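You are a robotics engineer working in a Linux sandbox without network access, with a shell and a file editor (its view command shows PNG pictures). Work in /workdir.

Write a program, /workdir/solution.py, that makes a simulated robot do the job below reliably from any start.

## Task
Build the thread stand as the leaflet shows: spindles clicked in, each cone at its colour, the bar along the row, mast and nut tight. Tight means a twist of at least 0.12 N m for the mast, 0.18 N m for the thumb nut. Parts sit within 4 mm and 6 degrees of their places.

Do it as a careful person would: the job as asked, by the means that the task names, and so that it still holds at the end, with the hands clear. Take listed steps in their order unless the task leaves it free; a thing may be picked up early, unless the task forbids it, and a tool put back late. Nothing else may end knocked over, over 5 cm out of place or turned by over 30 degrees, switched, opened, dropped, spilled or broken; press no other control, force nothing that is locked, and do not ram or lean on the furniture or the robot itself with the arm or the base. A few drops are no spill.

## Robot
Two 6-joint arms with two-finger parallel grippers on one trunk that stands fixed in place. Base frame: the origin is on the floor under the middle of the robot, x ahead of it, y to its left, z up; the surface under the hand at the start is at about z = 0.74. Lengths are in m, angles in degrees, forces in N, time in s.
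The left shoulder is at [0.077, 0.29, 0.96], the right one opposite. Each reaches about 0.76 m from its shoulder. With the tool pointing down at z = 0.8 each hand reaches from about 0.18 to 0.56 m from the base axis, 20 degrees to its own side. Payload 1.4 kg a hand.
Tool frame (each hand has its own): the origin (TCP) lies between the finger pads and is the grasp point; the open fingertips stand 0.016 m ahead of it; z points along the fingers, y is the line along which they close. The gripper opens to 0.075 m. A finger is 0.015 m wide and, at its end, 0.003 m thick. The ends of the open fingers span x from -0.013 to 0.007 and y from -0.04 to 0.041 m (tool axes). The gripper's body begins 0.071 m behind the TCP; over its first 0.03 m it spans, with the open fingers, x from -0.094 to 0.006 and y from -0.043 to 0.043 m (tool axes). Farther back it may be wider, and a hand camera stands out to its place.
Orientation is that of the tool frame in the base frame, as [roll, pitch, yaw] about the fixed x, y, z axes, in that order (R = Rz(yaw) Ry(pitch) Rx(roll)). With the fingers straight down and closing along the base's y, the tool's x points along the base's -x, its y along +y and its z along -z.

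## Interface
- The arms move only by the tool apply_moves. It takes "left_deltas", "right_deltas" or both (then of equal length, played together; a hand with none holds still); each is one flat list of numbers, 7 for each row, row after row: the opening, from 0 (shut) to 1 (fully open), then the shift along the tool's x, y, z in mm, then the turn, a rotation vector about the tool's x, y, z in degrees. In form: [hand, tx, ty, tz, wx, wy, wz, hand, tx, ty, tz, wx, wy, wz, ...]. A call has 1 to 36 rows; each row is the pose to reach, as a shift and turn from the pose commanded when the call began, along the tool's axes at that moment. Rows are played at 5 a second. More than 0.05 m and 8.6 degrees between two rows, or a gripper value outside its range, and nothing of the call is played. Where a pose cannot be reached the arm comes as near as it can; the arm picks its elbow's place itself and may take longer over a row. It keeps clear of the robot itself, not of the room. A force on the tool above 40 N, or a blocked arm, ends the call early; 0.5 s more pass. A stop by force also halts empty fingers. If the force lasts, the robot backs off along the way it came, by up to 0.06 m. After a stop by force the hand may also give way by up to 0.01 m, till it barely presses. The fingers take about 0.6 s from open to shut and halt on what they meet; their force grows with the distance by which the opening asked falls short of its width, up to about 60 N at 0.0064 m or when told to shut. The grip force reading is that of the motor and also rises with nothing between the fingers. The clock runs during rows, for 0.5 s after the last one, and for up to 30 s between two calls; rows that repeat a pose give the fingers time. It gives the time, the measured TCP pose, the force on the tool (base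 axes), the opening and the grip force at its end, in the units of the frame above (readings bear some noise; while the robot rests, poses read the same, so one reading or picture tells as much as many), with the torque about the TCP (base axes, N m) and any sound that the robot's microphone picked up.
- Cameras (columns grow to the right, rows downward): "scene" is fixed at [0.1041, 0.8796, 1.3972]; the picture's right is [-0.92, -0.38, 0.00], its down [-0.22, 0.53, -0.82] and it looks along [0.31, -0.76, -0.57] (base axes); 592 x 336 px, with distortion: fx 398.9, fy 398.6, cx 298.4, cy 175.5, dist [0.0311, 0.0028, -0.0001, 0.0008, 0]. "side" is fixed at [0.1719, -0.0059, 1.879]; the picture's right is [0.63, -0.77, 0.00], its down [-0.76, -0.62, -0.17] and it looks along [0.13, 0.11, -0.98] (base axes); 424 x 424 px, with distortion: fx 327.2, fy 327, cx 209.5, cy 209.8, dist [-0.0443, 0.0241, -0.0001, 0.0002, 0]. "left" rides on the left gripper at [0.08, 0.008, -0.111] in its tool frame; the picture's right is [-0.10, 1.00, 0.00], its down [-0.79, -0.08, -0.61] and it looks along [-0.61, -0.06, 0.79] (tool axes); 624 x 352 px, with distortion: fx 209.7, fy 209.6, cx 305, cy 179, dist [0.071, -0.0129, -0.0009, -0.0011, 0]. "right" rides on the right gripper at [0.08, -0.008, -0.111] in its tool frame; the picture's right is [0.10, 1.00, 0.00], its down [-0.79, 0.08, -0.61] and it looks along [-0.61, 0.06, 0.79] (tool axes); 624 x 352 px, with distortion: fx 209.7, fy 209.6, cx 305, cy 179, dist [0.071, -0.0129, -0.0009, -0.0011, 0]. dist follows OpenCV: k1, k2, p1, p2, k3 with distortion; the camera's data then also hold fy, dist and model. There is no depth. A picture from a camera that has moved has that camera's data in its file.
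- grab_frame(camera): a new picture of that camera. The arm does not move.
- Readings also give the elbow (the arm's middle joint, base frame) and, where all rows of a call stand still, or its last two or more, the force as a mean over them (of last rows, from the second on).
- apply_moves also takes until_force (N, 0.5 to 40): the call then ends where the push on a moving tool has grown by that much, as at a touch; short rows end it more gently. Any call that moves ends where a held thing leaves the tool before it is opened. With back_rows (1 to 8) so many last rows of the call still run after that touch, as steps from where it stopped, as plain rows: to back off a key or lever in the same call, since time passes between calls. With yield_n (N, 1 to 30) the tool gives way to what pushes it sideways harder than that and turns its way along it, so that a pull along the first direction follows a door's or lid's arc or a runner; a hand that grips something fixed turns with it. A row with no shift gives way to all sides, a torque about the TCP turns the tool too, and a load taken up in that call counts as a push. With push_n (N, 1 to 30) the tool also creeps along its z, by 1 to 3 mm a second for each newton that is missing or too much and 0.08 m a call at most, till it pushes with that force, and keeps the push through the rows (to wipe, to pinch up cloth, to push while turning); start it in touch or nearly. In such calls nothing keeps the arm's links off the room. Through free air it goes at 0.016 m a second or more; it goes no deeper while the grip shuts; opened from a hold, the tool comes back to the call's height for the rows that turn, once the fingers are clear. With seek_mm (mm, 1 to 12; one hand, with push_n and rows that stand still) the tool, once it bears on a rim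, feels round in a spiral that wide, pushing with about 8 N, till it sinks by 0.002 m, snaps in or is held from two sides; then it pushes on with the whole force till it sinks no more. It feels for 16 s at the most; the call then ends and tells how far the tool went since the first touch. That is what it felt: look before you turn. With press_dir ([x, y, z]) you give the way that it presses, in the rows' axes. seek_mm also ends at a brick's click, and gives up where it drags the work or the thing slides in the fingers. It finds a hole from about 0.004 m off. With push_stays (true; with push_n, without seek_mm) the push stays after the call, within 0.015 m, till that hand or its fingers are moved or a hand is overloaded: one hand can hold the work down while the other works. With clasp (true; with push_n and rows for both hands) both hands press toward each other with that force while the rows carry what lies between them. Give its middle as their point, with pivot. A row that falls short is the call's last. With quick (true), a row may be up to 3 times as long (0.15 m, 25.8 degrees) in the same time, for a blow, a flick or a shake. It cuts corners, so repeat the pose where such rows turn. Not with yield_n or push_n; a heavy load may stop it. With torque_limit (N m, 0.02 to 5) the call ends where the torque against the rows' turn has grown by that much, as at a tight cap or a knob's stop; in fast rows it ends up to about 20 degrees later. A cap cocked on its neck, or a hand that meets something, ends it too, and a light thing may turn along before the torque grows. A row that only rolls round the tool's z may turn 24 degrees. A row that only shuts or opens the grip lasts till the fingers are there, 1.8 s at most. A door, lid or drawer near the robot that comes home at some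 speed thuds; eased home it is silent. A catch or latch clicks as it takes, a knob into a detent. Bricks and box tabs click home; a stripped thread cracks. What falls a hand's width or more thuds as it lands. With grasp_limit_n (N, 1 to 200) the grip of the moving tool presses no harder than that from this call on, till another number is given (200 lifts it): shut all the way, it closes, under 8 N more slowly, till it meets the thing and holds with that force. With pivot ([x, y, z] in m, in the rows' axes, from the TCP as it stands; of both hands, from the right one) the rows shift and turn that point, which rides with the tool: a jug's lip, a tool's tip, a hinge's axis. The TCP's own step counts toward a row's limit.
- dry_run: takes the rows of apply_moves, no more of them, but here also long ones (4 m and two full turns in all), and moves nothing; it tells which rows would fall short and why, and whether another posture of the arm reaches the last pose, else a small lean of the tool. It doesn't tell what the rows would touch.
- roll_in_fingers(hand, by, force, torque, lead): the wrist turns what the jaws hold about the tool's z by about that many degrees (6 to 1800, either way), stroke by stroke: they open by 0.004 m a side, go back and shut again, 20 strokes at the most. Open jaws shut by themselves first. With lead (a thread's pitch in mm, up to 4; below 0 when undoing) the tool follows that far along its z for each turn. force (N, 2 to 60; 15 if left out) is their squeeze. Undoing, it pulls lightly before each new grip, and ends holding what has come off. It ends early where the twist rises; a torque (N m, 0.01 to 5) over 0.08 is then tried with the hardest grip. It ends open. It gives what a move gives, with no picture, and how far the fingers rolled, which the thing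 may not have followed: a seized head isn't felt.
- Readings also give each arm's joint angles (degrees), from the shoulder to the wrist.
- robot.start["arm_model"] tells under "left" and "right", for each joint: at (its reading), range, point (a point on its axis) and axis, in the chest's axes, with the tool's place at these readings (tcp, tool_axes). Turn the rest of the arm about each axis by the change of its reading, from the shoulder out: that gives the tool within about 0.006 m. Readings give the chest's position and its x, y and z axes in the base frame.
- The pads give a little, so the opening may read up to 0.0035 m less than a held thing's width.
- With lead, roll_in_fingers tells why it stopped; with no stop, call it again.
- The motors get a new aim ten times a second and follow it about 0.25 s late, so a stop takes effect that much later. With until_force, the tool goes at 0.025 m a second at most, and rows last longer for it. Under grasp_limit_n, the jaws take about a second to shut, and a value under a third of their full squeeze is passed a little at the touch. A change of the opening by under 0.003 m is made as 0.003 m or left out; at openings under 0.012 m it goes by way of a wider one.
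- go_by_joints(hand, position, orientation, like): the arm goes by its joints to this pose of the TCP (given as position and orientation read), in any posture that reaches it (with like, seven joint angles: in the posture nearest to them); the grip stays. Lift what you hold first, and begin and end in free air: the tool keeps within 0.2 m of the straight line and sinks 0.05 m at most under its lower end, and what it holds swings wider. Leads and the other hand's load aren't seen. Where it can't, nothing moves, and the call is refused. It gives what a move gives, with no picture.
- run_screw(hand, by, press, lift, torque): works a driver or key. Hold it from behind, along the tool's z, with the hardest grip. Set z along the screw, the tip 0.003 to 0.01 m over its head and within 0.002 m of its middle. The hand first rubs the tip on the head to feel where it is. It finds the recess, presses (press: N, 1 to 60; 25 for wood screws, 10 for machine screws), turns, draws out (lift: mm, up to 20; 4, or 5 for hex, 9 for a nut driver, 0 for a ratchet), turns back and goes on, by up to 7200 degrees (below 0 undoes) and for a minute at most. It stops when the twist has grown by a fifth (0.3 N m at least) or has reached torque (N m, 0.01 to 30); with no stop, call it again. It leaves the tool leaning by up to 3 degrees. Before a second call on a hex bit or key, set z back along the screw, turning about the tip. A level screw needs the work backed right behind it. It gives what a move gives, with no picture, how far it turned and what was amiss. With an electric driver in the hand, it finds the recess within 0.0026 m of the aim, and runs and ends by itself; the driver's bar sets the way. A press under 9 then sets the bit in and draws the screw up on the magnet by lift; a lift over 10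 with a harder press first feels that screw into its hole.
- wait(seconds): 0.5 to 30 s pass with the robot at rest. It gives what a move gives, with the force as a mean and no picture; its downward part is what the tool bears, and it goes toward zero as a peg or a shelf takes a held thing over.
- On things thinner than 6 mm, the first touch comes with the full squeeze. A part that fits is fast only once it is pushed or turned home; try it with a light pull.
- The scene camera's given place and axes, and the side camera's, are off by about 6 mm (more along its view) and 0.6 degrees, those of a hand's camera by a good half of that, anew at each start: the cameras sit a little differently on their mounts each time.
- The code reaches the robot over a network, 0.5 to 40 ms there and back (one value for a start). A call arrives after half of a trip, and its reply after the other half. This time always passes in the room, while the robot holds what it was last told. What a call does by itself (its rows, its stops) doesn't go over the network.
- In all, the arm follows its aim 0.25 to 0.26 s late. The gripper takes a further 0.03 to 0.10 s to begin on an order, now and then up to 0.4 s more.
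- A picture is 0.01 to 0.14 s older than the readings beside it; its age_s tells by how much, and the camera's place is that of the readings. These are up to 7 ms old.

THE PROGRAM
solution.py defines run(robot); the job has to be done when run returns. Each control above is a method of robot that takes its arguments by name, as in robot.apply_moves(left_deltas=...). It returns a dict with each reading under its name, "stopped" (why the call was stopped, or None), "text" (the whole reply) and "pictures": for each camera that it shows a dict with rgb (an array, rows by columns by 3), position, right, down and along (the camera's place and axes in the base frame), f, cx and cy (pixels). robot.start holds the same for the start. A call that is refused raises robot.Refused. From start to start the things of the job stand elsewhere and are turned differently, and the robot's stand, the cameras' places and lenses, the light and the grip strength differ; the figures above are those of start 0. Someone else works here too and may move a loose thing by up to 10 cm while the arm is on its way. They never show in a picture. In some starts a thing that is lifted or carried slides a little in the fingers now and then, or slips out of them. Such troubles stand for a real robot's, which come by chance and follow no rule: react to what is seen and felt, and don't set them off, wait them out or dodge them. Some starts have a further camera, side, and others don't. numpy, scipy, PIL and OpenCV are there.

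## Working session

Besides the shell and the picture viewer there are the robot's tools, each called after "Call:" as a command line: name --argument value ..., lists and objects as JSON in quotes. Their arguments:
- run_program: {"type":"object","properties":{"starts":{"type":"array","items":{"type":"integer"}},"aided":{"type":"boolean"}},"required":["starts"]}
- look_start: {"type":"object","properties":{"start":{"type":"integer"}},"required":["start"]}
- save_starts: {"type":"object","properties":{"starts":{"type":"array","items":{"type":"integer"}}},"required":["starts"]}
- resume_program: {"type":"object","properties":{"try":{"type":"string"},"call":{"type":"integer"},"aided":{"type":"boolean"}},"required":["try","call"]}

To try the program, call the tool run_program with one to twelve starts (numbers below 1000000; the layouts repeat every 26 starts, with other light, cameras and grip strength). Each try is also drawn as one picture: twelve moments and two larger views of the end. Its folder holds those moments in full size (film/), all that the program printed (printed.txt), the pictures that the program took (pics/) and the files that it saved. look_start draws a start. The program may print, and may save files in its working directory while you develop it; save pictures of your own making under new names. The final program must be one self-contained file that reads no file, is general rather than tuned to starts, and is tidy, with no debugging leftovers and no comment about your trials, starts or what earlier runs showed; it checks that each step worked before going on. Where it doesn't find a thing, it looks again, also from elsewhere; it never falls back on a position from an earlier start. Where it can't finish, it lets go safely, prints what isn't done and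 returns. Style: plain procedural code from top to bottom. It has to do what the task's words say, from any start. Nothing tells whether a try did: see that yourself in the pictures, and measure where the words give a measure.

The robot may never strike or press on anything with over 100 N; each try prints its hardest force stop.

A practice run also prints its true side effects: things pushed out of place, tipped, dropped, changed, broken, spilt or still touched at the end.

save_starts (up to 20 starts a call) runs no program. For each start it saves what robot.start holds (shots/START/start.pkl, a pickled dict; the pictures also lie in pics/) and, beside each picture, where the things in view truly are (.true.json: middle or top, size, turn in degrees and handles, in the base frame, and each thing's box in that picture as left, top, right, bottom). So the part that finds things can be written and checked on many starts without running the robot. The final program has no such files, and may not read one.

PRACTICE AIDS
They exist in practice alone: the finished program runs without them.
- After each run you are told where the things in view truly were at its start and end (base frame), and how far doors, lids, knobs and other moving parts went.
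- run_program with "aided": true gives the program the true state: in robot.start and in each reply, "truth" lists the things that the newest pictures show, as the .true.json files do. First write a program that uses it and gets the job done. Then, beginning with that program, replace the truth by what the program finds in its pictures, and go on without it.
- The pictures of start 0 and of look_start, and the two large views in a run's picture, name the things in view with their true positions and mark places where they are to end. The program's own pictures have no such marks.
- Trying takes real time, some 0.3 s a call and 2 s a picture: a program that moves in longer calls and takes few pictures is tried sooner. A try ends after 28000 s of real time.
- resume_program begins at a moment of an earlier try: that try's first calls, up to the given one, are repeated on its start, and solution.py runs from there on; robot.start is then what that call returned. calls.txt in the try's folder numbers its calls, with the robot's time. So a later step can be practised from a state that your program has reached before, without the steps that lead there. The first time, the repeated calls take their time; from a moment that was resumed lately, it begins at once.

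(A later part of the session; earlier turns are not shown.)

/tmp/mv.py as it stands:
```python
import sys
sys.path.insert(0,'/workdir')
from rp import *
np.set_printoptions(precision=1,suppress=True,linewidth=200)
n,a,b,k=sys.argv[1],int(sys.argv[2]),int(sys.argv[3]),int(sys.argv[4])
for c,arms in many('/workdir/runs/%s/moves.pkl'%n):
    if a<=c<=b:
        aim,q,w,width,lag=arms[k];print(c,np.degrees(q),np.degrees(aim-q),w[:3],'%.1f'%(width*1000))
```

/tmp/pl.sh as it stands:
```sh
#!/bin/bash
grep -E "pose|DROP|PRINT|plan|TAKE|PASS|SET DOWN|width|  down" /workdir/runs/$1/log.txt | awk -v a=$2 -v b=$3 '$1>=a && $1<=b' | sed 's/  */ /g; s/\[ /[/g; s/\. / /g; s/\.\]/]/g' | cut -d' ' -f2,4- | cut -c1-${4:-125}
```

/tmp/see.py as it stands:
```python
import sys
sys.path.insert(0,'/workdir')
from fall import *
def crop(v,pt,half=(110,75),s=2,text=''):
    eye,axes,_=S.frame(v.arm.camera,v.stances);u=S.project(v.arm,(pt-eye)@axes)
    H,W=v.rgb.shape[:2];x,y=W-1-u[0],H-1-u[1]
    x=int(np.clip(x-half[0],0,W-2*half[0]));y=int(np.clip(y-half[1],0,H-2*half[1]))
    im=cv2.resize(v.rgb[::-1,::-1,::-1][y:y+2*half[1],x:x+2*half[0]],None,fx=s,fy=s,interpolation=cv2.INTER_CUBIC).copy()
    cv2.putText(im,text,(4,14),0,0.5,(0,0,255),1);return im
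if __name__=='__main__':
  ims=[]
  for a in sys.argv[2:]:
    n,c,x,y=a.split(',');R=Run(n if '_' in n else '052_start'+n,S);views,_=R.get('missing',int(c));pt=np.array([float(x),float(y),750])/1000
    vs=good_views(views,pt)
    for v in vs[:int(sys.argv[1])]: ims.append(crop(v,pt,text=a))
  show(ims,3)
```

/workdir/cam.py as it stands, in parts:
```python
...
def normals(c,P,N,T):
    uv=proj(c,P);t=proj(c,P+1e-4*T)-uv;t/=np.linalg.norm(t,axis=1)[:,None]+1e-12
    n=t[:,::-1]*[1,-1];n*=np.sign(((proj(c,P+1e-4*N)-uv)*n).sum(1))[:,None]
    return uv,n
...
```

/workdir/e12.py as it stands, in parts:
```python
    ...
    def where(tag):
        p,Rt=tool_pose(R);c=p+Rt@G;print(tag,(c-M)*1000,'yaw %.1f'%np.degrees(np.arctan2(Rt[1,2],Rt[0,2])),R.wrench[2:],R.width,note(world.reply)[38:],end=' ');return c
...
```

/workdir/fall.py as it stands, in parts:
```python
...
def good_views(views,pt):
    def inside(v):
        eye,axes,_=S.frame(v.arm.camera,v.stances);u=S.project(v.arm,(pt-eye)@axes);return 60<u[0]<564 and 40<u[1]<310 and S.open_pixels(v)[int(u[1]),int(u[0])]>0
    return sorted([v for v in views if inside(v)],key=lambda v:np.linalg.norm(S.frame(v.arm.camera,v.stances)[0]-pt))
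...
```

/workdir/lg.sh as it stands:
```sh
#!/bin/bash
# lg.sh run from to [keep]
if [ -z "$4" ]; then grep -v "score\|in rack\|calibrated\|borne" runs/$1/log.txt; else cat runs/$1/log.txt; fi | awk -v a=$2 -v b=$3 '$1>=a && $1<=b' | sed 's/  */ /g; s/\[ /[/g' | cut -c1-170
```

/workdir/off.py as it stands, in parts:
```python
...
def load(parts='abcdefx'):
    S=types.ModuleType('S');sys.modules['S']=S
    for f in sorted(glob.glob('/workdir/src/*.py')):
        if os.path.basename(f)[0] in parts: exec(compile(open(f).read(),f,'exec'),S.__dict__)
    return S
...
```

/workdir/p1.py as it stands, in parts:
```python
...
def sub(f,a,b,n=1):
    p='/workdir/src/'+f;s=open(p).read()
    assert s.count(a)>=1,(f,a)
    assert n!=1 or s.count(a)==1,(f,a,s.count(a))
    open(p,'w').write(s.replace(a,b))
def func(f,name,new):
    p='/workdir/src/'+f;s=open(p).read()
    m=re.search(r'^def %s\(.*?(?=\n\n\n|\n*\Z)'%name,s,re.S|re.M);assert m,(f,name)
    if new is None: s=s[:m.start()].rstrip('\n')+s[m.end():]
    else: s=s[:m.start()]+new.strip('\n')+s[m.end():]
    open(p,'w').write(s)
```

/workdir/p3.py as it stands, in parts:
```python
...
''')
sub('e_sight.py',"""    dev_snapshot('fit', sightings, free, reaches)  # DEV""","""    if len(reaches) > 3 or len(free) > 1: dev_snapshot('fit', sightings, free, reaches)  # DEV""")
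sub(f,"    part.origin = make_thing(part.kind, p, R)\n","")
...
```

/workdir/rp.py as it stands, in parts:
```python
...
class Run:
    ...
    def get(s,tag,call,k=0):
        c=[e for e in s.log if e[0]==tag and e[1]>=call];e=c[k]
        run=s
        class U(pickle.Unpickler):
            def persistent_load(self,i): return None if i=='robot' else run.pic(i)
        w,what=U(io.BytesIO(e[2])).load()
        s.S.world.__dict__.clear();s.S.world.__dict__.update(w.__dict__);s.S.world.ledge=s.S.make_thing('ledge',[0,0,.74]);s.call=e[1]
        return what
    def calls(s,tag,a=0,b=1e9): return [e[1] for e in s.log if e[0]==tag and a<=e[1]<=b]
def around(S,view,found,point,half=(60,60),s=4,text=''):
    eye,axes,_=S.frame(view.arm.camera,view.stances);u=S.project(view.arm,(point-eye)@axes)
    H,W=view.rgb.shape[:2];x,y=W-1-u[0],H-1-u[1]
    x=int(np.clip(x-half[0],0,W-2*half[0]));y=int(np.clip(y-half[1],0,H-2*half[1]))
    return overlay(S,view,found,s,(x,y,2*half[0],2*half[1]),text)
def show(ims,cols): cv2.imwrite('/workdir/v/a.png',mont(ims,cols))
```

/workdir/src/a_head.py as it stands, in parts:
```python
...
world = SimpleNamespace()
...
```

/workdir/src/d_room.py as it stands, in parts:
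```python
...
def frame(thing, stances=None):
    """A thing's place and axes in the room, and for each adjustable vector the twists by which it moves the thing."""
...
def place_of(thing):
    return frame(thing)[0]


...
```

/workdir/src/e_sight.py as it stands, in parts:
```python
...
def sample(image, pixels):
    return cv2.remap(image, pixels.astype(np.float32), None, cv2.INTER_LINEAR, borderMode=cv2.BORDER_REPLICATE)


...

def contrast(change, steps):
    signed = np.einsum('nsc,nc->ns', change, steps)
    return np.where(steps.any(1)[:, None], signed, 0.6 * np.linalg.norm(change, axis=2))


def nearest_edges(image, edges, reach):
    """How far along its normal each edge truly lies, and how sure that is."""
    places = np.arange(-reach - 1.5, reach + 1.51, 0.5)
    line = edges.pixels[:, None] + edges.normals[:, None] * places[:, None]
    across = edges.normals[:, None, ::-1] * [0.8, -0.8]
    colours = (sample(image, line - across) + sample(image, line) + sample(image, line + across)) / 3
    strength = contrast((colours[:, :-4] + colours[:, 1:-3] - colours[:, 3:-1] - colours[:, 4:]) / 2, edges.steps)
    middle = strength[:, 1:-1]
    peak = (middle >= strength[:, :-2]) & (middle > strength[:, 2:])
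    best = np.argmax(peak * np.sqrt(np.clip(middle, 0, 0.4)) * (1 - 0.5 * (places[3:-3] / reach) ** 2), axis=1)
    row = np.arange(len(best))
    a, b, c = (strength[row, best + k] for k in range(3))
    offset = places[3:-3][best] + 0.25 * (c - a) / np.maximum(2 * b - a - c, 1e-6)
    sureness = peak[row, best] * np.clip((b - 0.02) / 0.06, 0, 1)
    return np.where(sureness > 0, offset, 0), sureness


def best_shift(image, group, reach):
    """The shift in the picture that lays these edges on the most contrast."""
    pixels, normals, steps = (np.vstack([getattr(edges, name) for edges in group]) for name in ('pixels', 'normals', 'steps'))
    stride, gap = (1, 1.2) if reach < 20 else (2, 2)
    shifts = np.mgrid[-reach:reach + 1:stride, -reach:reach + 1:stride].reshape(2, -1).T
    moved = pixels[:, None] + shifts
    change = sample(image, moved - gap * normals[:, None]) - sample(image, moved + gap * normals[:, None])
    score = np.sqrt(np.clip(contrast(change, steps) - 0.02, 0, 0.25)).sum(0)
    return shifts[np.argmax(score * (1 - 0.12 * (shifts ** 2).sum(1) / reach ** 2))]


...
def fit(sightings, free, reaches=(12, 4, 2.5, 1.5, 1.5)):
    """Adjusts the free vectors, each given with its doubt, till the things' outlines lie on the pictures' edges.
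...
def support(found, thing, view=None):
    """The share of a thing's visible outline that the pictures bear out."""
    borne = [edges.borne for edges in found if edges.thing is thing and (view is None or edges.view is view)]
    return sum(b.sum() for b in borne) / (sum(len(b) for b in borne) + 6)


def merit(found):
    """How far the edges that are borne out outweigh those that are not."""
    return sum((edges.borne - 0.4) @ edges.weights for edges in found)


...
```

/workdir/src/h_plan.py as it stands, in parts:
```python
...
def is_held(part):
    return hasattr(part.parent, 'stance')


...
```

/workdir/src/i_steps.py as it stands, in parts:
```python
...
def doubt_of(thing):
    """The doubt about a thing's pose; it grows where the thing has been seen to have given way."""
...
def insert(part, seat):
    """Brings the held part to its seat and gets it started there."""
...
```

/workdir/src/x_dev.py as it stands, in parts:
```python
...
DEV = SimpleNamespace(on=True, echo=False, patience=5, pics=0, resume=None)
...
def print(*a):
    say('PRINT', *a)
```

View /workdir/v/a.png

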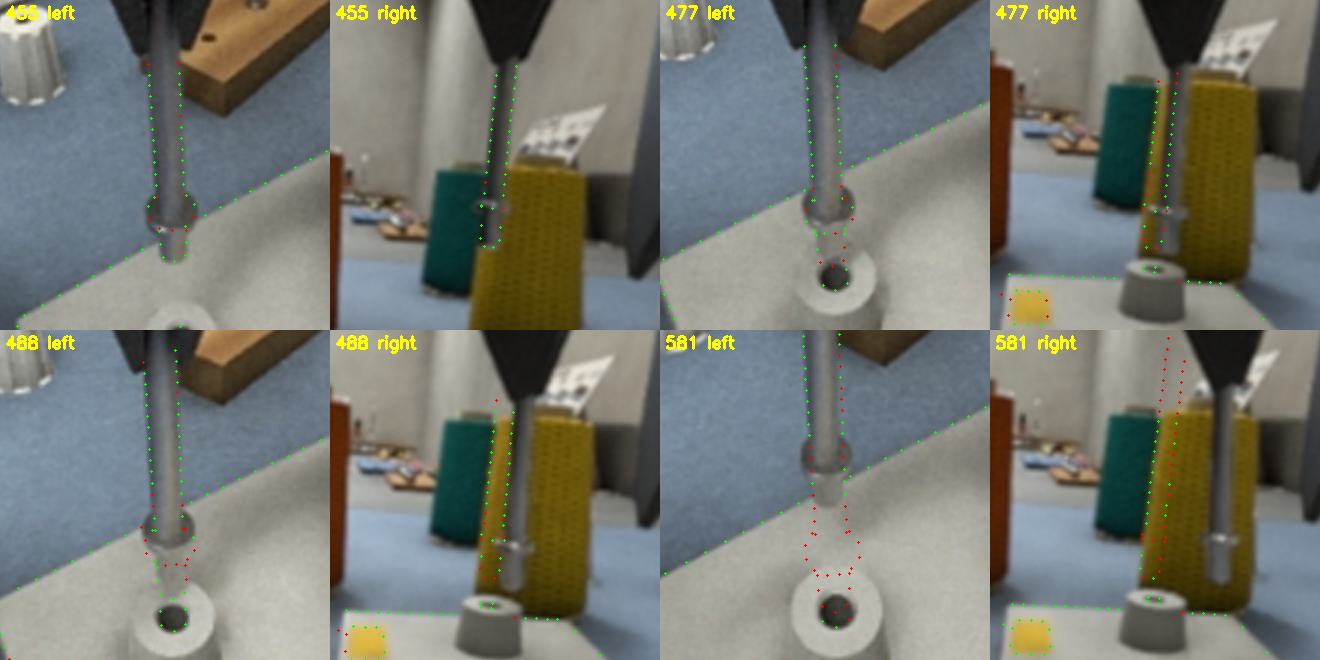

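```bash
cd /workdir; ./lg.sh 052_start17 179 300 | grep -v "dip \|stuck\|steered\|at 0\|at 30" | cut -d' ' -f2,4- | cut -c1-125 | head -24; echo; ./lg.sh 052_start24 290 470 | grep -v "dip \|stuck\|steered\|at 0\|at 30" | cut -d' ' -f2,4- | cut -c1-125 | head -44
```

```text
179 held 0.0108 [1.71 -0.09 0.03] [-0.05 -0.78 -0.01]
179 PASS mast cost 1.0 pitch 35 at 190 yaw 315 [32.63 -17.94 139.72 -22.71 89.05 -48.18]
181 held 0.0108 [3.25 -0.08 -0.16] [-0.01 0.83 -0.02]
184 at hover [-0.59 -3.7 -3.25]
201 held 0.0209 [-0.4 0.04 3.03] [0.27 -0.91 0. ]
201 ASSEMBLE mast 0.0 yaw 3 cost 0.4
204 watcher [-0. -241.48 64.7 ] merit 5.5 88
206 way [9.53 -0.33 -27.02] miss 18.34 askew [0.36 -1.11] hold [-1.19 -0.08 3.37] [-0.3 -0.67 0. ]
209 way [1.04 -1.12 -3.43] miss 2.96 askew [-0.42 -0.35] hold [-1.45 -0.02 3.44] [-0.39 -1.15 -0.01]
213 way [0.06 1.19 -4.16] miss 1.33 askew [-0.11 -0.32] hold [-1.39 -0.07 3.41] [-0.4 -0.88 -0. ]
222 way [-2.9 -1.12 -4.01] miss 2.80 askew [-0.27 1.15] hold [-1.32 -0.04 3.41] [-0.4 -2.06 -0.01]
236 way [-0.63 2.91 -4. ] miss 1.89 askew [0.01 -0.02] hold [-1.38 -0.08 3.43] [-0.35 -1.21 -0. ]
240 way [-1.69 1.7 -4.19] miss 0.67 askew [-0.22 -0.06] hold [-1.09 -0.05 3.35] [-0.41 -0.98 -0.01]
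248 DIPPED mast [-0.3 0. ] [0.01 1.03 -0.26] [1.2 -2.4 5.6]
251 way [-2.17 1.31 -6.08] miss 0.51 askew [-0.64 -0.34] hold [-1.1 -0.03 3.35] [-0.38 -1.04 -0.01]
264 way [-0.82 3.03 -4.68] miss 1.83 askew [-0.54 -0.64] hold [-1.23 -0.08 3.38] [-0.33 -0.9 -0. ]
278 way [-1.23 1.11 -4.62] miss 0.25 askew [-0.74 -0.62] hold [-1.23 -0.07 3.42] [-0.35 -0.84 -0. ]
286 DIPPED mast [-1.6 0. ] [2.97 -1.54 -0.13] [2.2 -3.1 4. ]
289 way [4.51 -3.43 -5.57] miss 7.99 askew [-1.38 -1.06] hold [-1.59 -0.09 3.57] [-0.31 -0.93 -0. ]
292 way [3.66 -0.53 -3.41] miss 4.94 askew [-0.45 -0.84] hold [-1.56 -0.05 3.58] [-0.32 -1. -0. ]

290 PASS mast cost 5.1 pitch 35 at 190 yaw 45 [38.96 28.77 78.93 30.86 64.69 -49.65]
293 held 0.0109 [5.47 0.71 0.73] [2.29 2.08 0.1 ]
295 at hover [-13.25 -1.77 -7.01]
313 held 0.0172 [1.06 -0.34 0.39] [-0.71 -0.13 -0.02]
313 ASSEMBLE mast 0.0 yaw 73 cost 2.4
317 watcher [-110.37 191.16 117.37] merit 4.5 87
319 way [5.97 7.03 -24.99] miss 19.54 askew [0.97 -1.19] hold [0.3 -0.49 -0.11] [-0.62 0.01 -0.01]
322 way [-0.02 -2.2 -3.91] miss 1.76 askew [0.37 -0.48] hold [1.01 -0.36 -0.18] [-0.66 -0.17 -0.02]
336 way [-1.68 1.24 -5.28] miss 2.73 askew [1.2 -0.52] hold [1.24 -0.41 0.93] [-0.65 0.49 -0.03]
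341 way [-2.17 -2.94 -6.29] miss 1.21 askew [-0.06 -0.27] hold [0.23 -0.49 1.03] [-0.66 -0.39 -0.02]
355 way [-1.8 -0.69 -4.69] miss 0.64 askew [0.57 -0.43] hold [0.63 -0.28 0.2 ] [-0.64 0.02 -0.01]
359 DIPPED mast [-0.3 0. ] [1.76 3.81 5.18] [-0.9 0. -0.4]
362 way [6.89 6.07 -5.87] miss 11.91 askew [2.3 -2.3] hold [1.38 -0.41 2.94] [-0.64 0.37 -0.03]
365 way [-2.46 -0.02 -4.65] miss 1.50 askew [0.44 -0.37] hold [1.18 -0.33 4.32] [-0.57 0.11 -0.01]
379 way [-1.67 -0.03 -5. ] miss 1.37 askew [0.77 -0.6 ] hold [1.01 -0.37 4.49] [-0.6 0.53 -0.02]
386 way [-2.01 -2.06 -5.89] miss 0.44 askew [0.26 -0.52] hold [0.93 -0.42 4.66] [-0.58 0.19 -0.02]
394 DIPPED mast [-1.6 0. ] [2.14 1.2 6.03] [0.5 0.3 1.1]
399 first stroke 110 [0.11 -5.21 1.04] [-0.2 0.3 0.2 -0.01 0.02 0. ]
400 pull [0.45 0.92 8.86] [0. -0.2 -0.7]
401 PRINT setback: the mast has not taken hold
401 FAILED mast
415 ASSEMBLE mast 0.0 yaw 73 cost 0.2
419 watcher [-110.37 191.16 117.37] merit 4.5 85
421 way [5.93 7.54 -31.23] miss 22.08 askew [1.33 -0.75] hold [0.3 -0.36 4.95] [-0.58 0.6 0.01]
424 way [-3.54 -3.05 -5.12] miss 2.39 askew [0.12 -0.2 ] hold [0.3 -0.4 4.68] [-0.43 0.43 -0. ]
427 way [-1.5 -0.29 -2.66] miss 0.71 askew [0.73 -0.46] hold [0.21 -0.29 2.69] [-0.57 0.78 0. ]
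431 DIPPED mast [-0.3 0. ] [0.48 0.26 8.03] [-0.2 -0.1 -0.5]
436 first stroke 110 [-6.72 8.11 -11.47] [-1.5 -1.9 -1.1 0. -0.05 0.01]
437 pull [0.47 0.68 9.28] [0.6 0.8 -0.2]
438 PRINT setback: the mast has not taken hold
439 ASSEMBLE mast 0.0 yaw 73 cost 0.2
442 watcher [-110.37 191.16 117.37] merit 4.5 84
444 way [-3.52 -7.65 -29.76] miss 5.46 askew [-1.93 0.77] hold [1.54 -0.43 9.28] [-0.76 -1.45 -0.06]
447 way [-4.9 -4.87 -14.61] miss 1.07 askew [-0.98 0.45] hold [1.65 -0.38 13. ] [-0.65 -2.15 -0.07]
457 way [-1.58 0.94 -6.35] miss 2.81 askew [-0.11 -0.61] hold [1.21 -0.44 13.76] [-0.74 -2.5 -0.08]
463 way [-1.77 -2.92 -7.38] miss 1.22 askew [-0.67 -0.7 ] hold [1.59 -0.43 13.9 ] [-0.67 -2.38 -0.08]
466 way [-2.52 -1.73 -7.35] miss 0.31 askew [-0.25 -0.61] hold [1.98 -0.39 13.93] [-0.74 -2.15 -0.08]
```

```bash
cd /workdir; for a in "20 717 802" "21 529 610" "23 599 690" "19 518 705"; do set -- $a; echo "== $1"; /tmp/pl.sh 052_start$1 $2 $3 110 | grep -v "pose mast\|pose spindle"; done; ./lg.sh 052_start20 719 768 1 | grep " bar " | head -12 | cut -c1-110
```

```text
== 20
717 DROP bar row 11 23 [338.6 81.57 1022.52]
719 PRINT setback: dev drop
745 plan bar [351.83 99.42 740 ] 0.0 cost 50.0
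745 TAKE bar None right tilt 0 at 2 pitch 25 lean 13 draw 7 yaw 90
766 width 0.0
767 PRINT setback: the fingers did not close on the bar
801 plan bar [353.94 100.23 740 ] 0.0 cost 50.0
801 PRINT setback: no bar can be brought to its seat
== 21
529 DROP bar row 13 30 [296.42 139.81 994.44]
531 PRINT setback: dev drop
590 pose bar [313 117 756] 0.28 -> [306 163 761] [3 29] borne 0.29 -12(3,29) -15(5,28) -15(5,30) -16(4,29) -16
590 pose bar [376 134 762] 0.05 -> [376 133 761] [-93 4] borne 0.17 -21(-93,4) -21(-93,4) -22(-93,4) -26(-152,
590 pose bar [504 4 798] 0.04 -> [524 -5 795] [16 25] borne 0.27 -15(16,25) -16(16,25) -19(14,24) -25(-19,19) 
590 pose bar [311 134 759] 0.29 -> [308 133 761] [175 17] borne 0.23 -18(175,17) -22(163,15) -22(159,13) -22(1
590 pose bar [284 104 804] 0.07 -> [284 105 807] [130 14] borne -0.05 -51(130,14) -54(130,14) -54(145,19) -55(
590 pose bar [445 16 801] 0.06 -> [439 42 806] [-91 16] borne 0.22 -19(-91,16) -19(-99,17) -23(-95,16) -24(-11
602 pose bar [306 163 761] -11.66 -> [305 207 760] [3 29] borne 0.28 -10(3,29) -10(2,29) -10(3,29) -11(4,29) -
608 pose bar [524 -5 795] -14.68 -> [505 3 800] [22 28] borne 0.20 -28(22,28) -32(-5,21) -32(5,23) -32(18,26) 
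608 PRINT setback: no bar can be taken
== 23
599 DROP adapter row 6 28 [523.32 238.57 896.86]
601 PRINT setback: dev drop
647 pose adapter [646 287 789] 0.45 -> [645 291 756] [107 94] borne 0.23 -18(107,94) -18(106,94) -20(-69,94) -
647 pose adapter [460 529 783] 0.38 -> [459 531 756] [0 94] borne 0.46 4(0,94) 1(-46,94) -0(153,94) -1(3,94) -
647 pose adapter [681 297 789] 0.38 -> [678 297 756] [99 94] borne 0.22 -17(99,94) -18(98,94) -19(101,94) -19(
647 pose adapter [480 575 755] 0.33 -> [477 577 756] [94 94] borne 0.42 2(94,94) 0(94,94) -1(-142,94) -1(98,94
647 pose adapter [462 534 783] 0.36 -> [456 533 756] [3 94] borne 0.50 7(3,94) 6(86,94) 5(2,94) 5(4,94) 3(153,
647 pose adapter [483 571 755] 0.32 -> [477 559 756] [91 94] borne 0.61 15(91,94) 11(93,94) 9(100,94) 8(93,94)
647 pose adapter [731 116 783] 0.30 -> [727 118 756] [-102 94] borne 0.38 -2(-102,94) -3(-99,94) -4(118,94) -4
647 pose adapter [640 299 788] 0.30 -> [643 296 756] [-64 94] borne 0.20 -18(-64,94) -20(-66,94) -21(-64,94) -
650 !! stops so far: 2 | stopped in row 28 (left hand): the arm was blocked; the commanded pose is now the mea
651 PRINT a view is left out: stopped in row 28 (left hand): the arm was blocked; the commanded pose is now th
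657 pose adapter [477 559 756] 15.17 -> [478 556 756] [92 94] borne 0.65 31(92,94) 30(92,94) 30(92,94) 29(92,9
657 plan rescue adapter 114 of 599 ['9.4', '14.2', '14.2']
657 TAKE adapter None left tilt 94 at 17 pitch -30 lean 32 draw -0 yaw 92
677 down [0.77 0.91 2.42] [-0.7 -0.2 0.6]
684 !! heard: thud | stops so far: 2 | stopped in row 16 (left hand): the held thing left the tool; the comman
685 PRINT a view is left out: stopped in row 16 (left hand): the held thing left the tool; the commanded pose 
688 PRINT setback: the adapter has left the fingers
== 19
518 DROP adapter row 8 14 [328.29 201.82 896.94]
520 PRINT setback: dev drop
583 pose adapter [435 204 752] 0.65 -> [444 194 756] [-26 94] borne 0.69 33(-26,94) 33(-26,94) 10(-26,94) -5(5
583 pose adapter [462 186 753] 0.38 -> [455 189 756] [156 94] borne 0.37 -3(156,94) -7(152,94) -8(152,94) -8(0
583 pose adapter [495 -49 768] 0.36 -> [494 -49 756] [-112 94] borne 0.36 -3(-112,94) -4(-98,94) -4(51,98) -4(
583 pose adapter [446 209 751] 0.53 -> [449 205 756] [163 94] borne 0.28 -13(163,94) -14(-118,94) -15(-57,94) 
583 pose adapter [431 179 747] 0.45 -> [432 177 756] [121 94] borne 0.33 -8(121,94) -8(-63,94) -9(153,94) -10(
583 pose adapter [349 237 778] 0.28 -> [347 225 769] [-85 94] borne 0.31 -5(-85,94) -7(81,94) -8(83,94) -11(80
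594 pose adapter [444 194 756] 32.98 -> [443 193 756] [-26 94] borne 0.69 40(-26,94) 39(-26,94) 39(-26,94) 39(
594 plan rescue adapter 89 of 959 ['11.0', '12.4', '13.5']
594 TAKE adapter None right tilt -94 at 17 pitch 10 lean 22 draw 0 yaw 154
608 down [1.81 1.56 5.86] [-0.8 -1.3 0.4]
609 width 0.0
610 PRINT setback: the fingers did not close on the adapter
661 pose adapter [480 255 762] 0.61 -> [483 259 756] [-41 94] borne 0.75 28(-41,94) 28(-41,94) 27(-41,94) 25(-
661 pose adapter [495 -49 768] 0.37 -> [493 -52 756] [60 94] borne 0.40 -0(60,94) -1(52,94) -4(77,94) -5(-117,
661 pose adapter [506 276 744] 0.29 -> [503 271 756] [-149 94] borne 0.33 -6(-149,94) -9(-135,94) -11(0,0) -11
661 pose adapter [492 252 762] 0.58 -> [486 259 756] [-41 94] borne 0.68 23(-41,94) 22(-41,94) 14(-42,94) 4(-4
661 pose adapter [455 259 750] 0.38 -> [470 258 761] [17 180] borne 0.35 -4(17,180) -4(24,180) -11(21,180) -12
661 pose adapter [369 228 743] 0.25 -> [360 232 758] [86 90] borne 0.21 -3(86,90) -4(86,91) -6(87,90) -26(-145
672 pose adapter [483 259 756] 28.35 -> [484 259 756] [-42 94] borne 0.71 45(-42,94) 45(-42,94) 42(-42,94) 41(
672 plan rescue adapter 186 of 2399 ['15.9', '15.9', '16.2']
672 TAKE adapter None left tilt 94 at 10 pitch 10 lean 0 draw -0 yaw -42
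682 down [-0.79 -0.2 0.56] [-1.5 -0.4 0.2]
686 PASS adapter cost 5.4 pitch 20 at 22 yaw 90 [64.83 -8.39 103 19.77 97.06 -33.77]
703 PRINT setback: the adapter cannot be brought to its seat in this hold
703 SET DOWN adapter [440 -0 740] [0 0 1] yaw 48
 745 1887.3 bar None [351.83 99.42 740. ] score 0.84 borne 0.98
 745 1887.3 plan bar [351.83 99.42 740. ] 0.0 cost 50.0
 745 1887.3 TAKE bar None right tilt 0 at 2 pitch 25 lean 13 draw 7 yaw 90
 748 1910.8 borne bar 0.90
 750 1914.1 borne bar 0.87
 755 1922.9 borne bar 0.85
 760 1930.8 borne bar 0.89
 765 1938.9 borne bar 0.87
```

```bash
cd /workdir; export OMP_NUM_THREADS=1; python3 /tmp/mv.py 052_start23 648 653 0; grep -n "stops so far" runs/052_start23/log.txt | cut -c1-150 | head -3; cat > /tmp/see3.py <<'E'
import sys
sys.path.insert(0,'/workdir');sys.path.insert(0,'/tmp')
from see import *
ims=[]
for n,c,pt in ((20,770,(352,99)),(21,531,(306,140)),(23,640,(477,559))):
    R=Run('052_start%d'%n,S);views,_=R.get('seek' if n==20 else 'missing',c);pt=np.r_[np.array(pt)/1000,.75]
    vs=[v for v in good_views(views,pt)]
    for v in vs[:3]: ims.append(crop(v,pt,(210,130),1,str(n)))
show(ims,3)
E
python3 /tmp/see3.py
```

```text
648 [ -41.1   61.6   47.8   75.7   47.7 -108.4] [-22.5 -60.9  29.5  -2.4  39.6 102.4] [-0.6  0.9  0.4] 48.6
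650 [-29.8  75.3  32.2  71.3  89.2  -3.1] [ -11.3  -13.7   15.3    4.7  -41.4 -105.2] [ 4.5  2.6 -0.8] 48.6
651 [-29.7  76.9  31.3  71.3  89.3  -3.1] [-0.1 -1.6  0.9  0.  -0.1 -0. ] [ 3.2  1.8 -0.5] 48.6
652 [-19.8  33.   98.2  15.2 122.4  43.5] [-10.   42.3 -66.   56.1 -33.2 -46.6] [ 0.1  0.4 -0.3] 48.6
260: 471 1216.7 !! heard: snap | stops so far: 1 | stopped in row 4 (left hand): the arm was blocked; the commanded pose is now the measured one
275: 486 1250.8 !! heard: thud | stops so far: 1
342: 599 1515.0 !! heard: thud | stops so far: 1
```

View /workdir/v/a.png

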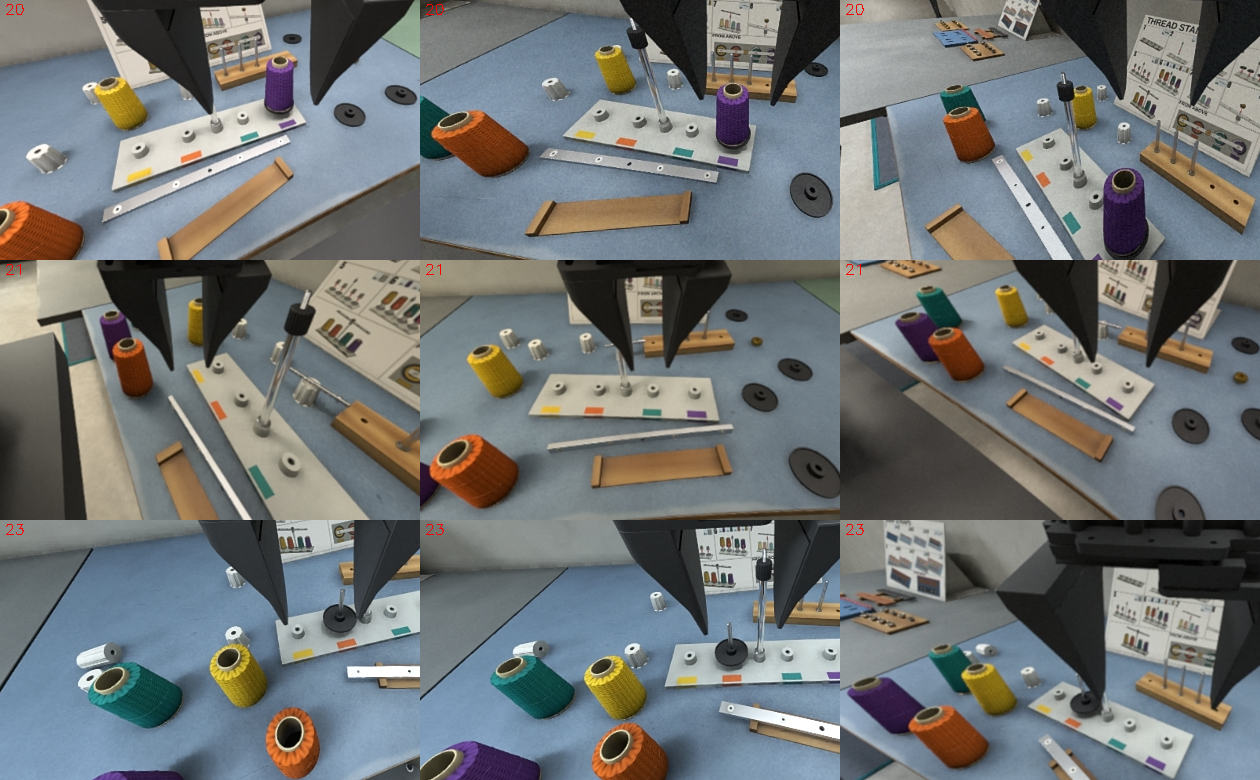

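```bash
cd /workdir; export OMP_NUM_THREADS=1; cp -r src old/src_052; cat > /tmp/st.py <<'E'
import sys
sys.path.insert(0,'/workdir')
from rp import *
S=load('abcdefghijx');S.DEV.on=False
np.set_printoptions(precision=1,suppress=True,linewidth=200)
def trial(part,views,slack):
    part.slack[:]=slack
    m=S.merit(S.fit([(v,[part]) for v in views],[(part.slack,S.doubt_of(part))],(3,2,1.5)));return m,part.slack.copy()
def foot(part,s):
    o=part.slack.copy();part.slack[:]=s;p=S.place_of(part);part.slack[:]=o;return p
for name in sys.argv[1:]:
    R=Run(name,S);n=0;seen=set()
    for c in R.calls('fit'):
        if c in seen: continue
        seen.add(c)
        sightings,free,reaches=R.get('fit',c)
        part=sightings[-1][1][-1]
        if len(sightings)!=3 or reaches[0]!=9 or not S.is_held(part) or sightings[-1][0].arm is sightings[-2][0].arm: continue
        before=part.slack.copy();S.fit(sightings,free,reaches);after=part.slack.copy();n+=1
        jump=np.linalg.norm(foot(part,after)-foot(part,before))
        if jump>0.0015:
            views=[v for v,_ in sightings[-2:]]
            a,sa=trial(part,views,before);b,sb=trial(part,views,after)
            d=np.linalg.norm(foot(part,sa)-foot(part,sb))
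            if d>0.001: print(name,c,part.kind,'jump %.1f apart %.1f old %.1f new %.1f'%(jump*1000,d*1000,a,b),(after-before)[[0,2]]*1000,np.degrees(after-before)[4].round(1),'OLD' if max(a,0)+1>b else '')
        R.cache.clear()
    print(name,n,'observes')
E
python3 /tmp/st.py 052_start13 052_start17 & python3 /tmp/st.py $(ls runs | grep 048_) > /tmp/st2.txt; wait; cat /tmp/st2.txt
```

```text
052_start13 458 spindle jump 1.8 apart 2.0 old 14.1 new 12.7 [ 0.1 -1.8] -0.2 OLD
052_start13 463 spindle jump 1.8 apart 1.8 old 11.0 new 12.6 [0.1 1.8] 0.1 
052_start13 477 spindle jump 4.2 apart 5.9 old 8.7 new 8.7 [-1.9  0.4] 1.8 OLD
052_start13 488 spindle jump 3.6 apart 4.1 old 3.3 new 9.0 [-3.2  1.5] 0.1 
052_start13 492 spindle jump 2.1 apart 3.4 old 7.2 new 8.1 [-1.4 -2. ] -1.5 OLD
052_start13 510 spindle jump 2.8 apart 2.0 old 10.3 new 12.0 [-2.  -1.4] 0.3 
052_start13 547 spindle jump 4.0 apart 2.8 old 4.8 new 7.8 [-0.6 -0. ] 2.6 
052_start13 575 spindle jump 5.7 apart 6.6 old -4.4 new 1.6 [-5.  -1.6] 0.4 
052_start13 581 spindle jump 4.5 apart 3.7 old -5.5 new -3.4 [-4.4  0.2] 0.1 OLD
052_start13 14 observes
052_start17 222 mast jump 4.1 apart 3.3 old 15.8 new 19.9 [ 0.1 -0. ] -1.2 
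052_start17 1183 cone jump 8.3 apart 9.5 old -9.0 new 8.9 [1.7 0. ] -4.7 
052_start17 52 observes
048_start29 0 observes
048_start34 0 observes
048_start38 86 mast jump 4.9 apart 3.3 old 11.0 new 18.7 [ 0.3 -0.2] -1.3 
048_start38 438 dish jump 5.2 apart 2.4 old 1.4 new 7.9 [-0.3 -5.2] -0.6 
048_start38 60 observes
048_start41 0 observes
048_start42 65 observes
048_start44 0 observes
048_start45 67 observes
048_start46 0 observes
048_start47 67 observes
048_start48 0 observes
048_start50 98 mast jump 5.6 apart 8.0 old 7.8 new 14.7 [0.2 0. ] -1.5 
048_start50 408 spindle jump 8.9 apart 11.4 old 3.3 new 10.3 [0.7 8.6] -0.9 
048_start50 1267 nut jump 1.6 apart 1.7 old 5.2 new 7.4 [ 1.5 -0.8] 0.2 
048_start50 87 observes
048_start51 0 observes
```

```bash
cd /workdir; export OMP_NUM_THREADS=1; cat p1.py | head -30; cat off.py | head -30; cat > /tmp/e.py <<'E'
from p1 import *
func('e_sight.py','contrast','''def contrast(inside, outside, steps):
    """How well colours fit the two sides of edges; where any step will do, the inside must not be the gaudier."""
    change = inside - outside
    either = 0.6 * np.linalg.norm(change, axis=2) - 1.2 * (np.ptp(inside, axis=2) - np.ptp(outside, axis=2) - 0.03).clip(0)
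    return np.where(steps.any(1)[:, None], np.einsum('nsc,nc->ns', change, steps), either)
''')
sub('e_sight.py',"contrast((colours[:, :-4] + colours[:, 1:-3] - colours[:, 3:-1] - colours[:, 4:]) / 2, edges.steps)","contrast((colours[:, :-4] + colours[:, 1:-3]) / 2, (colours[:, 3:-1] + colours[:, 4:]) / 2, edges.steps)")
sub('e_sight.py',"""    change = sample(image, moved - gap * normals[:, None]) - sample(image, moved + gap * normals[:, None])
    score = np.sqrt(np.clip(contrast(change, steps) - 0.02, 0, 0.25)).sum(0)""","""    inside, outside = (sample(image, moved + side * gap * normals[:, None]) for side in (-1, 1))
    score = np.sqrt(np.clip(contrast(inside, outside, steps) - 0.02, 0, 0.25)).sum(0)""")
E
PYTHONPATH=. python3 /tmp/e.py; cat > /tmp/st3.py <<'E'
import sys
sys.path.insert(0,'/workdir')
from rp import *
S=load('abcdefghijx');S.DEV.on=False
np.set_printoptions(precision=1,suppress=True,linewidth=200)
new=S.contrast
def old(i,o,steps):
    change=i-o;return np.where(steps.any(1)[:, None], np.einsum('nsc,nc->ns', change, steps), 0.6*np.linalg.norm(change,axis=2))
import collections
st=collections.defaultdict(list)
for name in sys.argv[1:]:
    R=Run(name,S)
    for c in sorted(set(R.calls('fit',60))):
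        out=[]
        for f in (old,new):
            S.contrast=f
            sightings,free,reaches=R.get('fit',c)
            part=sightings[-1][1][-1]
            if part.kind not in('spindle','mast','adapter') or len(reaches)<5 or part.parent is None and False: break
            found=S.fit(sightings,free,reaches);out.append((S.place_of(part)-S.place_of(S.world.base)*S.is_held(part),S.support(found,part)))
        if len(out)==2:
            d=np.linalg.norm(out[0][0]-out[1][0])*1000;st[part.kind,S.is_held(part)].append((d,out[0][1],out[1][1]))
            if d>1: print(name,c,part.kind,S.is_held(part),len(sightings),'%.1f %.2f %.2f'%(d,out[0][1],out[1][1]))
        R.cache.clear()
for k,v in st.items():print(k,len(v),np.mean(v,0).round(3).tolist())
E
python3 /tmp/st3.py 052_start13 048_start50 & python3 /tmp/st3.py 048_start38 048_start42 048_start45 > /tmp/st2.txt; wait; cat /tmp/st2.txt
```

```text
import re
def sub(f,a,b,n=1):
    p='/workdir/src/'+f;s=open(p).read()
    assert s.count(a)>=1,(f,a)
    assert n!=1 or s.count(a)==1,(f,a,s.count(a))
    open(p,'w').write(s.replace(a,b))
def func(f,name,new):
    p='/workdir/src/'+f;s=open(p).read()
    m=re.search(r'^def %s\(.*?(?=\n\n\n|\n*\Z)'%name,s,re.S|re.M);assert m,(f,name)
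    if new is None: s=s[:m.start()].rstrip('\n')+s[m.end():]
    else: s=s[:m.start()]+new.strip('\n')+s[m.end():]
    open(p,'w').write(s)
"offline helpers"
import sys,pickle,glob,numpy as np,cv2,types,os
from mont import mont
NS=types.SimpleNamespace
def load(parts='abcdefx'):
    S=types.ModuleType('S');sys.modules['S']=S
    for f in sorted(glob.glob('/workdir/src/*.py')):
        if os.path.basename(f)[0] in parts: exec(compile(open(f).read(),f,'exec'),S.__dict__)
    return S
def init(S,start):
    w=S.world;w.robot=NS(start=start);w.heard=[];w.random=np.random.default_rng(0);w.setbacks=0;w.table=np.array([[-1,0,0.25],[1,0,-0.9],[0,1,-0.6],[0,-1,-0.55]])
    w.arms=S.make_arm('left'),S.make_arm('right');w.trunk=S.make_thing('trunk',[0,0,S.TABLE]);w.ledge=S.make_thing('ledge',[0,0,S.TABLE]);w.things=[]
    for a in w.arms:S.mount_camera(a)
def oldviews(S,L):
    A={a.name:a for a in S.world.arms}
    return [NS(arm=A[d['cam']],rgb=d['pic']['rgb'],tag=t,truth=d.get('truth'),stances={n:NS(arm=A[n],q=d['q'][n],width=d['w'][n],play=np.zeros(6)) for n in A}) for t,d in L if 'pic' in d]
def overlay(S,view,found,s=2,box=None,text=''):
    im=(S.image_of(view)*150).clip(0,255).astype('u1')[...,::-1];im=cv2.resize(im,None,fx=s,fy=s,interpolation=cv2.INTER_CUBIC)
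    for e in found:
        if e.view is view:
            for u,b in zip(e.pixels,getattr(e,'borne',np.ones(len(e.pixels)))):cv2.circle(im,tuple(int(round((x+.5)*s-.5)) for x in u),1+(s>5),(0,255,0) if b>.4 else (0,0,255),-1)
    im=im[::-1,::-1]
    if box: x,y,w,h=[int(v*s) for v in box];im=im[y:y+h,x:x+w]
    im=im.copy();cv2.putText(im,text,(5,18),0,0.55,(0,255,255),2);return im
052_start13 66 mast False 2 1.6 0.65 0.64
052_start13 463 spindle True 3 1.2 0.72 0.67
052_start13 477 spindle True 3 4.4 0.66 0.80
052_start13 488 spindle True 3 7.7 0.67 0.79
052_start13 492 spindle True 3 6.8 0.55 0.77
052_start13 502 spindle True 3 6.6 0.59 0.83
052_start13 510 spindle True 3 8.5 0.68 0.73
052_start13 513 spindle True 3 8.0 0.59 0.78
052_start13 527 spindle True 3 9.1 0.54 0.79
052_start13 538 spindle True 3 8.8 0.56 0.83
052_start13 547 spindle True 3 12.0 0.60 0.77
052_start13 561 spindle True 3 11.9 0.51 0.49
052_start13 575 spindle True 3 1.8 0.50 0.49
052_start13 581 spindle True 3 1.3 0.37 0.33
048_start50 636 adapter False 1 1.4 0.62 0.66
('mast', False) 24 [0.426, 0.653, 0.638]
('spindle', False) 29 [0.036, 0.709, 0.705]
('spindle', True) 50 [1.788, 0.661, 0.69]
('mast', True) 5 [0.314, 0.666, 0.643]
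('adapter', False) 21 [0.088, 0.692, 0.701]
('adapter', True) 26 [0.042, 0.732, 0.736]
048_start38 60 mast False 1 1.3 0.58 0.71
048_start38 62 mast False 2 1.2 0.56 0.68
048_start38 64 mast False 3 1.3 0.58 0.66
048_start38 86 mast True 3 1.1 0.65 0.62
048_start42 63 mast False 2 1.9 0.75 0.70
048_start42 65 mast False 3 1.1 0.69 0.65
048_start42 68 mast True 1 1.0 0.71 0.67
048_start42 76 mast True 3 1.8 0.68 0.69
048_start42 98 mast True 3 1.1 0.63 0.56
048_start42 215 spindle True 3 1.0 0.65 0.65
048_start45 73 mast True 2 4.6 0.72 0.59
048_start45 704 adapter False 1 1.2 0.60 0.63
('mast', False) 55 [0.181, 0.695, 0.687]
('mast', True) 20 [0.788, 0.661, 0.643]
('spindle', False) 51 [0.049, 0.694, 0.689]
('spindle', True) 68 [0.099, 0.699, 0.701]
('adapter', False) 49 [0.146, 0.74, 0.747]
('adapter', True) 67 [0.071, 0.722, 0.721]
```

```bash
cd /workdir; export OMP_NUM_THREADS=1; cat > /tmp/ov2.py <<'E'
import sys
sys.path.insert(0,'/workdir')
from rp import *
S=load('abcdefghijx');S.DEV.on=False
new=S.contrast
def old(i,o,steps):
    change=i-o;return np.where(steps.any(1)[:, None], np.einsum('nsc,nc->ns', change, steps), 0.6*np.linalg.norm(change,axis=2))
ims=[]
for a in sys.argv[1:]:
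  n,c=a.split(',');R=Run(n,S)
  for f in (old,new):
    S.contrast=f
    sightings,free,reaches=R.get('fit',int(c))
    found=S.fit(sightings,free,reaches)
    part=sightings[-1][1][-1];print(a,(part.slack[:3]*1000).round(1),np.degrees(part.slack[3:]).round(1))
    for v,_ in sightings[-2:]:
        ims.append(around(S,v,[e for e in found if e.view is v],S.place_of(part)+S.frame(part)[1][:,2]*0.04,(55,55),3,'%s %s %s'%(R.call,v.arm.name,f.__name__)))
show(ims,4)
E
python3 /tmp/ov2.py 048_start45,73 048_start42,76 048_start42,98
```

```text
048_start45,73 [ 0.5  0.1 -0.2] [ 0.2  1.2 -0. ]
048_start45,73 [ 0.7  0.2 -0.3] [-0.1 -0.3  0. ]
048_start42,76 [ 0.4 -0.   0.4] [-0.3  0.   0. ]
048_start42,76 [0.9 0.  0.2] [-0.3 -0.4  0. ]
048_start42,98 [ 1.9  0.  -0. ] [-0.2 -0.8  0. ]
048_start42,98 [ 1.9  0.1 -0. ] [-0.  -0.5  0. ]
```

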